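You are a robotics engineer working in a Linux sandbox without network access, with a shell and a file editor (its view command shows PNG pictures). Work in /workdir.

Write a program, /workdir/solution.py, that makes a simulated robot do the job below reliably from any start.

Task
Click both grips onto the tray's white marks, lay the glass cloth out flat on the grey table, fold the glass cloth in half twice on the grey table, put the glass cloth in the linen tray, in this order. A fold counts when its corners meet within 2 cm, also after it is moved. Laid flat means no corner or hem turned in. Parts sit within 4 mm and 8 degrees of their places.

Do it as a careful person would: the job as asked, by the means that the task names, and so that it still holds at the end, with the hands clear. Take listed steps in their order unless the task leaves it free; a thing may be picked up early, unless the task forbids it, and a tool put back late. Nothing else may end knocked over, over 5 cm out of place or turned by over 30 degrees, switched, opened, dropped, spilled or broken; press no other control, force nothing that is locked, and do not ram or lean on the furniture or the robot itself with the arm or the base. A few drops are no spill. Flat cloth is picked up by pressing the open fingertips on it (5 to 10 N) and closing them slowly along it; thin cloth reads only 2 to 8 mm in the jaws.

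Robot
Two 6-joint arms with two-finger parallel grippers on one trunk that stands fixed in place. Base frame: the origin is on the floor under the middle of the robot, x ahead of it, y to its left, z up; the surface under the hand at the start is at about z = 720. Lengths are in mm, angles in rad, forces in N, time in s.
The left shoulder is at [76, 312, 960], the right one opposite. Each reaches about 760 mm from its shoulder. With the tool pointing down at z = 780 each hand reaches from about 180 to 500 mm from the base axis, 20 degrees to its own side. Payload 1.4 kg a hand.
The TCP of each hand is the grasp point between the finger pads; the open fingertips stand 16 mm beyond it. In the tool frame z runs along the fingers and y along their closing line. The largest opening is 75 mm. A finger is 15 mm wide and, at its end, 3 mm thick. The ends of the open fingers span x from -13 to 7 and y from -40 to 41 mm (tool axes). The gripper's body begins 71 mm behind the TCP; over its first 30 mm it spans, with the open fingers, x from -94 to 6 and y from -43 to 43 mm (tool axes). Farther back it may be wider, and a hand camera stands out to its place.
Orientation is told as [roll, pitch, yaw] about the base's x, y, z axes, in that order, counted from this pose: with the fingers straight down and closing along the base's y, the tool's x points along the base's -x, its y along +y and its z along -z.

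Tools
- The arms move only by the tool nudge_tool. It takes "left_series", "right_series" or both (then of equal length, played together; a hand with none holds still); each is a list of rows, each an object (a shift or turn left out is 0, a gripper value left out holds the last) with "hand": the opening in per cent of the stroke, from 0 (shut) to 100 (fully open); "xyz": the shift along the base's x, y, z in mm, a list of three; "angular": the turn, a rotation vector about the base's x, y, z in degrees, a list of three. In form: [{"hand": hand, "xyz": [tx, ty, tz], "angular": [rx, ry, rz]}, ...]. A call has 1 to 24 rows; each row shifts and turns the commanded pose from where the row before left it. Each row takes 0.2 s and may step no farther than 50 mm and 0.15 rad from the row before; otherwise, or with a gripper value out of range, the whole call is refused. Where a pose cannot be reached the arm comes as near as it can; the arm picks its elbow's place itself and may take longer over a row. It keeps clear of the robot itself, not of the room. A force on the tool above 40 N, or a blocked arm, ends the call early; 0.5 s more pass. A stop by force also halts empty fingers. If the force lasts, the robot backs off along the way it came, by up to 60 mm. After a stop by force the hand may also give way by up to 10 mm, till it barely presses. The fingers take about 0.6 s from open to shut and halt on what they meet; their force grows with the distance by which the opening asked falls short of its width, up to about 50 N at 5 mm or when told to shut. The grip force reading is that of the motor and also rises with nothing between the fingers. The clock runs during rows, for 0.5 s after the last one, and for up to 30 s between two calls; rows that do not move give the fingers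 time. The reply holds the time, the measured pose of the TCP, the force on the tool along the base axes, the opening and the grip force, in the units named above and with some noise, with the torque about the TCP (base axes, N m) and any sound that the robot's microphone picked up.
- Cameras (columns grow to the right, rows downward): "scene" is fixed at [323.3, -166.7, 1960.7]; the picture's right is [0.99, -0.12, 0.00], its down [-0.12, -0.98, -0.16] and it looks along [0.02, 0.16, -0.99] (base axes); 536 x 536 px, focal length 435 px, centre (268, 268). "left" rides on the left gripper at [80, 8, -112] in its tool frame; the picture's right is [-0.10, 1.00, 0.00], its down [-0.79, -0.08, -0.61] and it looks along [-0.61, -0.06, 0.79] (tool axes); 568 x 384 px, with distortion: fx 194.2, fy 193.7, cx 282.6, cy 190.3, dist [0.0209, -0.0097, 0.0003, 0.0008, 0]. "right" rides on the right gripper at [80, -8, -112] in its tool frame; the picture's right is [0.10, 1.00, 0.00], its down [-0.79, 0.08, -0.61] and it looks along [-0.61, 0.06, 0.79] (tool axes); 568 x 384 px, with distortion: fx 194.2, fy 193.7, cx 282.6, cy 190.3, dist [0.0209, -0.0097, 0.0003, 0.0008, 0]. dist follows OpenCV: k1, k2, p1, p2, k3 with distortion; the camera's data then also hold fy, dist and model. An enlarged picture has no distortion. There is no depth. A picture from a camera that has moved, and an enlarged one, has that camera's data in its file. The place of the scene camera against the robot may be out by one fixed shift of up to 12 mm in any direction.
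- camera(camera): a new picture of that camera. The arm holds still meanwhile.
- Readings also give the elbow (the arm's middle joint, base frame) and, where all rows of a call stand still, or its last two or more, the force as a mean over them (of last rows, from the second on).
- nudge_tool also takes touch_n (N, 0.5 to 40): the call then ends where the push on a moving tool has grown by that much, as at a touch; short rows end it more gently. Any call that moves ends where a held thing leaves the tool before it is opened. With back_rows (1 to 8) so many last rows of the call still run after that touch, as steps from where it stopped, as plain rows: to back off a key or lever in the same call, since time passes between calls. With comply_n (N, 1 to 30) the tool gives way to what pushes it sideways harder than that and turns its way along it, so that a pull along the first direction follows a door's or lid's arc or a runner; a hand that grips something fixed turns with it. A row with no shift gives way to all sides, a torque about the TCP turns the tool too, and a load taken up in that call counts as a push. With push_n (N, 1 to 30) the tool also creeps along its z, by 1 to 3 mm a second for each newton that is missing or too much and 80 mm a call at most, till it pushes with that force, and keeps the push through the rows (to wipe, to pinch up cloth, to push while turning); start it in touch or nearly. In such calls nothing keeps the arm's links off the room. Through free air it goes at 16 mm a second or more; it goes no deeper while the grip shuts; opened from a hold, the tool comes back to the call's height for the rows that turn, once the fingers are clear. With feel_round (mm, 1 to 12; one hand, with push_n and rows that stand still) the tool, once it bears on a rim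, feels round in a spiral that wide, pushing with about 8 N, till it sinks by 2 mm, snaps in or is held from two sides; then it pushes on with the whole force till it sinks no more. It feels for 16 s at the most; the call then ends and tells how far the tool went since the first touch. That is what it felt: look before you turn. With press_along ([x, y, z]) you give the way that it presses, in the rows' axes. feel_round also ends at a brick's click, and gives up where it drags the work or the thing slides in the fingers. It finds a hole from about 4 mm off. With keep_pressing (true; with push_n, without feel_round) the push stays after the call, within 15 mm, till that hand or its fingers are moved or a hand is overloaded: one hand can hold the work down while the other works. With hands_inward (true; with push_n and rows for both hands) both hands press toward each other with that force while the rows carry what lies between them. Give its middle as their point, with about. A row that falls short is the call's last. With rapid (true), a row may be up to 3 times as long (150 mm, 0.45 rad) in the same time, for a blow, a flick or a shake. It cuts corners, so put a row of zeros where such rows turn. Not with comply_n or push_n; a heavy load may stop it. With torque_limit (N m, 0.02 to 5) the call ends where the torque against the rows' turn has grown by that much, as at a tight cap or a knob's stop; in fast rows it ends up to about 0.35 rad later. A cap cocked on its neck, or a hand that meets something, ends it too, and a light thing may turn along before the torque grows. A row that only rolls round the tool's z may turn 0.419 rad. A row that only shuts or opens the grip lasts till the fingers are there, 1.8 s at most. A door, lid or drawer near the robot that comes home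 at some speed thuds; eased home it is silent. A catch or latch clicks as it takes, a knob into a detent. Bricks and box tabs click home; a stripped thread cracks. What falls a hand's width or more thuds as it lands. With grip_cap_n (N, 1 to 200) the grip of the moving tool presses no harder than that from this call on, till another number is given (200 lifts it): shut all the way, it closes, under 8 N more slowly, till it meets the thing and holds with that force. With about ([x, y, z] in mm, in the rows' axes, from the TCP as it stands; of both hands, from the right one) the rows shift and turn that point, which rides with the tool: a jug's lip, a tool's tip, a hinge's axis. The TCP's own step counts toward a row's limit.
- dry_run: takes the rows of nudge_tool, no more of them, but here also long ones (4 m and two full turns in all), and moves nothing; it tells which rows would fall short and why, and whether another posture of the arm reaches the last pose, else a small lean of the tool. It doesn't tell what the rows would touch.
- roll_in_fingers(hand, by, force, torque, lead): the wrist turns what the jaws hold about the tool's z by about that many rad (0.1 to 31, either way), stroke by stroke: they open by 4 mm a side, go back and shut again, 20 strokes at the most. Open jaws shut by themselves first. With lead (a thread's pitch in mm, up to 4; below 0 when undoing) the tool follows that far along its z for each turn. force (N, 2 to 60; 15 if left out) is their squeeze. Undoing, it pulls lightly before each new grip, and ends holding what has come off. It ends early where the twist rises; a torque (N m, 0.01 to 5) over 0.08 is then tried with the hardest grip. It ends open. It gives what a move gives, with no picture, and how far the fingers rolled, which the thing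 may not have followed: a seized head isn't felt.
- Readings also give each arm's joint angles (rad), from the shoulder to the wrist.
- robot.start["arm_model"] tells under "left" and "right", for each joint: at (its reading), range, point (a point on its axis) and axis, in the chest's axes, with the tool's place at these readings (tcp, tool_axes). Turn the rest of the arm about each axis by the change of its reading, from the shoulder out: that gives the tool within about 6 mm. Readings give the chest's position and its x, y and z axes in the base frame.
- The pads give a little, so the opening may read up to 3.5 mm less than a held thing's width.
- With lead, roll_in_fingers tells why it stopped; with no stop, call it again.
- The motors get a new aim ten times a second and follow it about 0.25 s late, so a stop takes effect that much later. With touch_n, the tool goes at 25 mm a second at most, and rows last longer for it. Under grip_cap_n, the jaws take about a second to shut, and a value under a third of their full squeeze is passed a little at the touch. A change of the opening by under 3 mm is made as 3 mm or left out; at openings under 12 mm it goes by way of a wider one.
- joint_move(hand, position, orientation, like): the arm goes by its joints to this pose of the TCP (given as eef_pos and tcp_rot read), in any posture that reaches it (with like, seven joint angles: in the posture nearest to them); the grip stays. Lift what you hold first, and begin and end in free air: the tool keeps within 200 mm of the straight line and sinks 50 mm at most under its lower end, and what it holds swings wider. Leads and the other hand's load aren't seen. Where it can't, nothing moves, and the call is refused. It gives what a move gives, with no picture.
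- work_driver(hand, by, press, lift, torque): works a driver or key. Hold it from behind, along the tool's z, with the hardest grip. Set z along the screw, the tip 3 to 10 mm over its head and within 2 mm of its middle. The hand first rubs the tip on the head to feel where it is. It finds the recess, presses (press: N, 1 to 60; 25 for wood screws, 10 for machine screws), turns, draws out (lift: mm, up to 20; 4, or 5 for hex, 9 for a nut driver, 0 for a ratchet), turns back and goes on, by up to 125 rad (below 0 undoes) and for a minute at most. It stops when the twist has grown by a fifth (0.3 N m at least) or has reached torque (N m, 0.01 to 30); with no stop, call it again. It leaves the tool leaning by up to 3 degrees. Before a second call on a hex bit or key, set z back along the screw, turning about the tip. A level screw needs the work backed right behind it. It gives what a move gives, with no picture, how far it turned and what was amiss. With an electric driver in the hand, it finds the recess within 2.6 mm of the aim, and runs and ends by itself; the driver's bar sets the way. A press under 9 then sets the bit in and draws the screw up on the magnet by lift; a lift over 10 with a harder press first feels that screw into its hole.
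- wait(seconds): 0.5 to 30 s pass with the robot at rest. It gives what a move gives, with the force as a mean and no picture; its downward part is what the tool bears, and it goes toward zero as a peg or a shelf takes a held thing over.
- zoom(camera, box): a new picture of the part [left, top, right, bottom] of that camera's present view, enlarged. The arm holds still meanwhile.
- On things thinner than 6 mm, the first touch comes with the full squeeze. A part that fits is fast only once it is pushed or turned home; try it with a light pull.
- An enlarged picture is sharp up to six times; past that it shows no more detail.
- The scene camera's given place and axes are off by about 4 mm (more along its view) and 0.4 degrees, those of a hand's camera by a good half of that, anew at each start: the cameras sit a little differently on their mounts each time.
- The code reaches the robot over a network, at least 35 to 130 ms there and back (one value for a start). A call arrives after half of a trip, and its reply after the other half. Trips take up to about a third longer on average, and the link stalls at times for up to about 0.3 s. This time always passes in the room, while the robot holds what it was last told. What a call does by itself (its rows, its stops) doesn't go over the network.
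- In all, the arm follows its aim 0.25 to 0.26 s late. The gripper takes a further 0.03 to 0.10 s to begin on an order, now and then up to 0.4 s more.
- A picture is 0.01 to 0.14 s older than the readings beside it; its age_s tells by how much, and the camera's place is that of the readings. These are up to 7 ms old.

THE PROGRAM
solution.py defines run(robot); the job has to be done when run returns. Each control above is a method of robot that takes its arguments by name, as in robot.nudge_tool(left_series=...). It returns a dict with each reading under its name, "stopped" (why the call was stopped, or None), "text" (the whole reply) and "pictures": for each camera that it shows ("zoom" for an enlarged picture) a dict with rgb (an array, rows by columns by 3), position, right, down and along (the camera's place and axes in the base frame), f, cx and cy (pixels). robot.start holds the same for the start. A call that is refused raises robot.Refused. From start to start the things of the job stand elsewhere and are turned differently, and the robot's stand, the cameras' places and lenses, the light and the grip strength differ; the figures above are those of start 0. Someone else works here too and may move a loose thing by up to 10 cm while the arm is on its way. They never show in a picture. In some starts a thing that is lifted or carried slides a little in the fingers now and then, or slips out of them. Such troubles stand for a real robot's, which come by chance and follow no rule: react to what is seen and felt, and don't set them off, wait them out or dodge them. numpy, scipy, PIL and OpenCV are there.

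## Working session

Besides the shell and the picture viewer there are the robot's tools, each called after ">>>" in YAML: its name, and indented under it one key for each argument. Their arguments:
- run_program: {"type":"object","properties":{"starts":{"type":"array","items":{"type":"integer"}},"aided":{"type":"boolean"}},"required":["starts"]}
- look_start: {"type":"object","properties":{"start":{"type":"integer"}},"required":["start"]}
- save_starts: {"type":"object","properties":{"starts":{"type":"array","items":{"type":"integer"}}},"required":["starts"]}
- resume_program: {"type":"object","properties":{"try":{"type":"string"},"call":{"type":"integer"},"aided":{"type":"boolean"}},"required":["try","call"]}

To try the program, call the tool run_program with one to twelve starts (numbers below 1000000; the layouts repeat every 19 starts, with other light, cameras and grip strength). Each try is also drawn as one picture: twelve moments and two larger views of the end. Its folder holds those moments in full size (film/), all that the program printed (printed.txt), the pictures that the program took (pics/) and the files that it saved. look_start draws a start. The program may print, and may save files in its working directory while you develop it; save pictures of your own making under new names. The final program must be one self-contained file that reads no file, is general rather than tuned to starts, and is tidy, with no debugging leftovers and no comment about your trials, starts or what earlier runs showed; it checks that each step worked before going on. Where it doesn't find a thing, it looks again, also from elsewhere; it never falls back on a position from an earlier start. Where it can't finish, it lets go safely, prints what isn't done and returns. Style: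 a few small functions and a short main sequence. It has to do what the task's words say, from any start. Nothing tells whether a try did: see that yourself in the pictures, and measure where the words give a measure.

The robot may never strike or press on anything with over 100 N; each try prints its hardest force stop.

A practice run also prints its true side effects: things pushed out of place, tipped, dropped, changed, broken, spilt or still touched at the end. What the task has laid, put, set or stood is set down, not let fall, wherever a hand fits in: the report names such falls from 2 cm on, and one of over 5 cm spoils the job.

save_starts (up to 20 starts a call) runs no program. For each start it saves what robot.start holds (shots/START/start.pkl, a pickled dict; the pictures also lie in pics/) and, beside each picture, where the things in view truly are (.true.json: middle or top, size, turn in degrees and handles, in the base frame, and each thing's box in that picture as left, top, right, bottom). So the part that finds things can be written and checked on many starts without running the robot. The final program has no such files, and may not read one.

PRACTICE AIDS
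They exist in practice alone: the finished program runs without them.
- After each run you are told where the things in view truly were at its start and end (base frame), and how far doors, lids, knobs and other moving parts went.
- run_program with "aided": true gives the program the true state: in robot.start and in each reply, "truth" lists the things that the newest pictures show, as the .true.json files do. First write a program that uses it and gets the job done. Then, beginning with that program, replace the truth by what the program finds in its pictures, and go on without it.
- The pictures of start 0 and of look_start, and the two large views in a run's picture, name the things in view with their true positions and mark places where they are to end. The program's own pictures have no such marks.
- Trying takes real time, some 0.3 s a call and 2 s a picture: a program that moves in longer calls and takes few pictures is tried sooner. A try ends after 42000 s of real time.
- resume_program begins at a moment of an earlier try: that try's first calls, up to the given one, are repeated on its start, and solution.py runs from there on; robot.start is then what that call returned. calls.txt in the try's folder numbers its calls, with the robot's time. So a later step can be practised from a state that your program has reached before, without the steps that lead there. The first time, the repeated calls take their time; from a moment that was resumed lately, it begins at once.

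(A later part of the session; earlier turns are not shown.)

View /workdir/m.png

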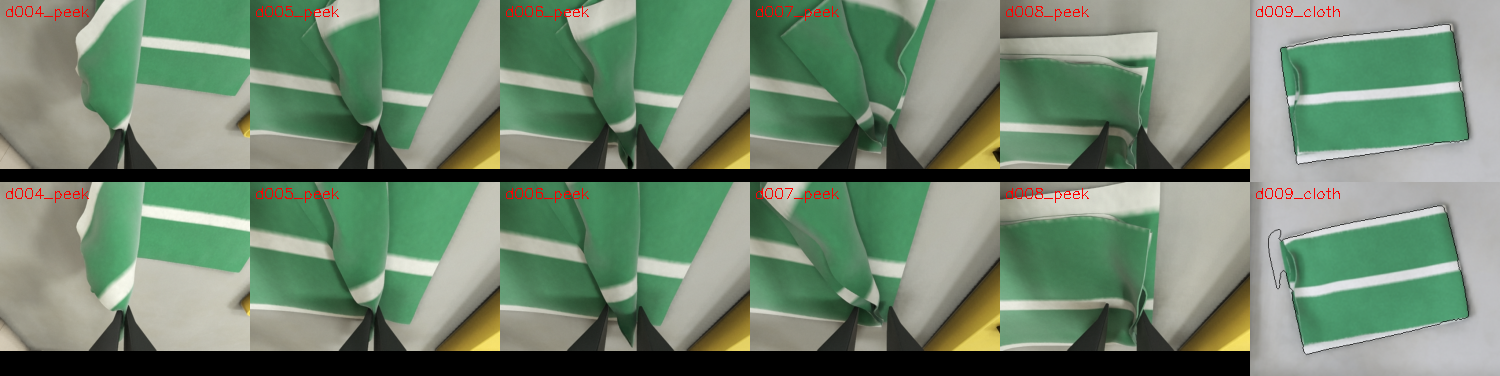

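```bash
cd /workdir && ls -la . src dev | head -100 && wc -l src/*.py
```

```text
.:
total 1584
drwxr-xr-x  11 agent agent   4096 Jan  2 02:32 .
drwxr-xr-x  22 root  root    4096 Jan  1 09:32 ..
drwxr-xr-x   2 agent agent   4096 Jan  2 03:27 __pycache__
-rwxr-xr-x   1 agent agent    110 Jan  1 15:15 b.sh
-rwxr-xr-x   1 agent agent    354 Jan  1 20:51 cl.sh
drwxr-xr-x   2 agent agent   4096 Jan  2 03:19 dev
-rwxr-xr-x   1 agent agent    393 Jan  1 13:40 gl.sh
-rw-r--r--   1 agent agent   1778 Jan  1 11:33 kin_test.py
-rwxr-xr-x   1 agent agent    373 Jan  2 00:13 l.sh
-rwxr-xr-x   1 agent agent    172 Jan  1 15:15 lg.sh
-rw-r--r--   1 agent agent 655836 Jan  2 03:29 m.png
-rw-r--r--   1 agent agent 741529 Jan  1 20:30 m1.png
-rwxr-xr-x   1 agent agent    212 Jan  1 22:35 m2.sh
-rwxr-xr-x   1 agent agent    108 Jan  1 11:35 mk.sh
-rwxr-xr-x   1 agent agent    145 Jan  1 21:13 mm.sh
-rw-r--r--   1 agent agent    640 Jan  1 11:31 mont.py
-rwxr-xr-x   1 agent agent    140 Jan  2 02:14 nog.sh
drwxr-xr-x   2 agent agent   4096 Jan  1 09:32 pics
-rwxr-xr-x   1 agent agent    992 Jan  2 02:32 pk.py
-rwxr-xr-x   1 agent agent    341 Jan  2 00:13 r3.sh
drwxr-xr-x 179 agent agent   4096 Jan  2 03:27 runs
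-rwxr-xr-x   1 agent agent    204 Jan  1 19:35 sh.sh
drwxr-xr-x  41 agent agent   4096 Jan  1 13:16 shots
-rw-r--r--   1 agent agent  66133 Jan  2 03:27 solution.py
drwxr-xr-x   2 agent agent   4096 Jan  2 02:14 src
drwxr-xr-x   2 agent agent   4096 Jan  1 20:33 src_old4
drwxr-xr-x   2 agent agent   4096 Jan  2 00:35 src_old5
-rwxr-xr-x   1 agent agent   1511 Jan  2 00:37 st.py
drwxr-xr-x   3 agent agent   4096 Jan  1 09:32 start0
-rwxr-xr-x   1 agent agent     79 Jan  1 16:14 v.sh
-rwxr-xr-x   1 agent agent    177 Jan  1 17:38 x2.sh
-rwxr-xr-x   1 agent agent    413 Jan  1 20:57 x3.sh
-rwxr-xr-x   1 agent agent   1357 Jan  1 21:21 x4.py

dev:
total 352
drwxr-xr-x  2 agent agent 4096 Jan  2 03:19 .
drwxr-xr-x 11 agent agent 4096 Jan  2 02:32 ..
-rw-r--r--  1 agent agent 1836 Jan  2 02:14 _nog.py
-rw-r--r--  1 agent agent 4179 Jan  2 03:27 _v.py
-rw-r--r--  1 agent agent 2628 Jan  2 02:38 a1.py
-rw-r--r--  1 agent agent 3327 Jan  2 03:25 a2.py
-rw-r--r--  1 agent agent 1121 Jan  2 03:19 a3.py
-rw-r--r--  1 agent agent 4854 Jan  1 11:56 act.py
-rw-r--r--  1 agent agent 1082 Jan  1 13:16 c1.py
-rw-r--r--  1 agent agent  902 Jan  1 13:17 c2.py
-rw-r--r--  1 agent agent 1178 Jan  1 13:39 c3.py
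-rw-r--r--  1 agent agent 1039 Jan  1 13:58 c4.py
-rw-r--r--  1 agent agent 1326 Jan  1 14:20 c5.py
-rw-r--r--  1 agent agent 1042 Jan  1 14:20 c6.py
-rw-r--r--  1 agent agent  548 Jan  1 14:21 c7.py
-rw-r--r--  1 agent agent 1141 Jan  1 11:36 e1.py
-rw-r--r--  1 agent agent 1937 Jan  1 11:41 e2.py
-rw-r--r--  1 agent agent 2172 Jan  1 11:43 e3.py
-rw-r--r--  1 agent agent  716 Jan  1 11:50 e4.py
-rw-r--r--  1 agent agent 1271 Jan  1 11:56 e5.py
-rw-r--r--  1 agent agent 1600 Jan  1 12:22 e6.py
-rw-r--r--  1 agent agent 1036 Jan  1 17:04 f1.py
-rw-r--r--  1 agent agent 2872 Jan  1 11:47 fitcal.py
-rw-r--r--  1 agent agent 3309 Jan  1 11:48 fitcal2.py
-rw-r--r--  1 agent agent 2475 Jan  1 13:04 g1.py
-rw-r--r--  1 agent agent  159 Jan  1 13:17 g2.py
-rw-r--r--  1 agent agent  564 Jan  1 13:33 k1.py
-rw-r--r--  1 agent agent  966 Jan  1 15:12 k2.py
-rw-r--r--  1 agent agent  673 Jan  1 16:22 k3.py
-rw-r--r--  1 agent agent 2062 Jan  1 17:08 k4.py
-rw-r--r--  1 agent agent 1369 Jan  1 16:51 k5.py
-rw-r--r--  1 agent agent  250 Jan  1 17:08 k6.py
-rw-r--r--  1 agent agent  994 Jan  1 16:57 kin.py
-rw-r--r--  1 agent agent 7831 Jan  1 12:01 lib.py
-rw-r--r--  1 agent agent 1681 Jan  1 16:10 p1.py
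-rw-r--r--  1 agent agent 1072 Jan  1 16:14 p2.py
-rw-r--r--  1 agent agent  411 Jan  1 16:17 p3.py
-rw-r--r--  1 agent agent 5220 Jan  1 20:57 q1.py
-rw-r--r--  1 agent agent 6657 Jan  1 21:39 q2.py
-rw-r--r--  1 agent agent 7086 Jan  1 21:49 q3.py
-rw-r--r--  1 agent agent 6508 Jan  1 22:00 q4.py
-rw-r--r--  1 agent agent 7636 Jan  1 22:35 q5.py
-rw-r--r--  1 agent agent 3377 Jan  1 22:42 q6.py
-rw-r--r--  1 agent agent 2838 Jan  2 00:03 r1.py
-rw-r--r--  1 agent agent 6177 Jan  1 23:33 r2.py
-rw-r--r--  1 agent agent 4208 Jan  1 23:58 r3.py
-rw-r--r--  1 agent agent 4540 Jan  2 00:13 r4.py
-rw-r--r--  1 agent agent 1130 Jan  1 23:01 reach2.py
-rw-r--r--  1 agent agent  369 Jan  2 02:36 reach3.py
-rw-r--r--  1 agent agent  591 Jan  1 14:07 s1.py
-rw-r--r--  1 agent agent  770 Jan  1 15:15 s2.py
-rw-r--r--  1 agent agent 1455 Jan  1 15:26 s3.py
-rw-r--r--  1 agent agent 1102 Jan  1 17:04 s4.py
-rw-r--r--  1 agent agent  481 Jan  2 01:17 sp.py
-rw-r--r--  1 agent agent  935 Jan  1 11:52 t1.py
-rw-r--r--  1 agent agent 1015 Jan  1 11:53 t2.py
-rw-r--r--  1 agent agent 1297 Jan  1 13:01 t3.py
-rw-r--r--  1 agent agent  362 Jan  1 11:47 v1.py
-rw-r--r--  1 agent agent 1007 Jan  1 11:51 v2.py
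-rw-r--r--  1 agent agent 5520 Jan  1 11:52 vis.py
-rw-r--r--  1 agent agent 2077 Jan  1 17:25 x1.py
   65 src/0_dev.py
  341 src/1_core.py
  124 src/2_vision.py
  249 src/3_tray.py
  129 src/4_see.py
  322 src/5_cloth.py
   50 src/6_main.py
 1280 total
```

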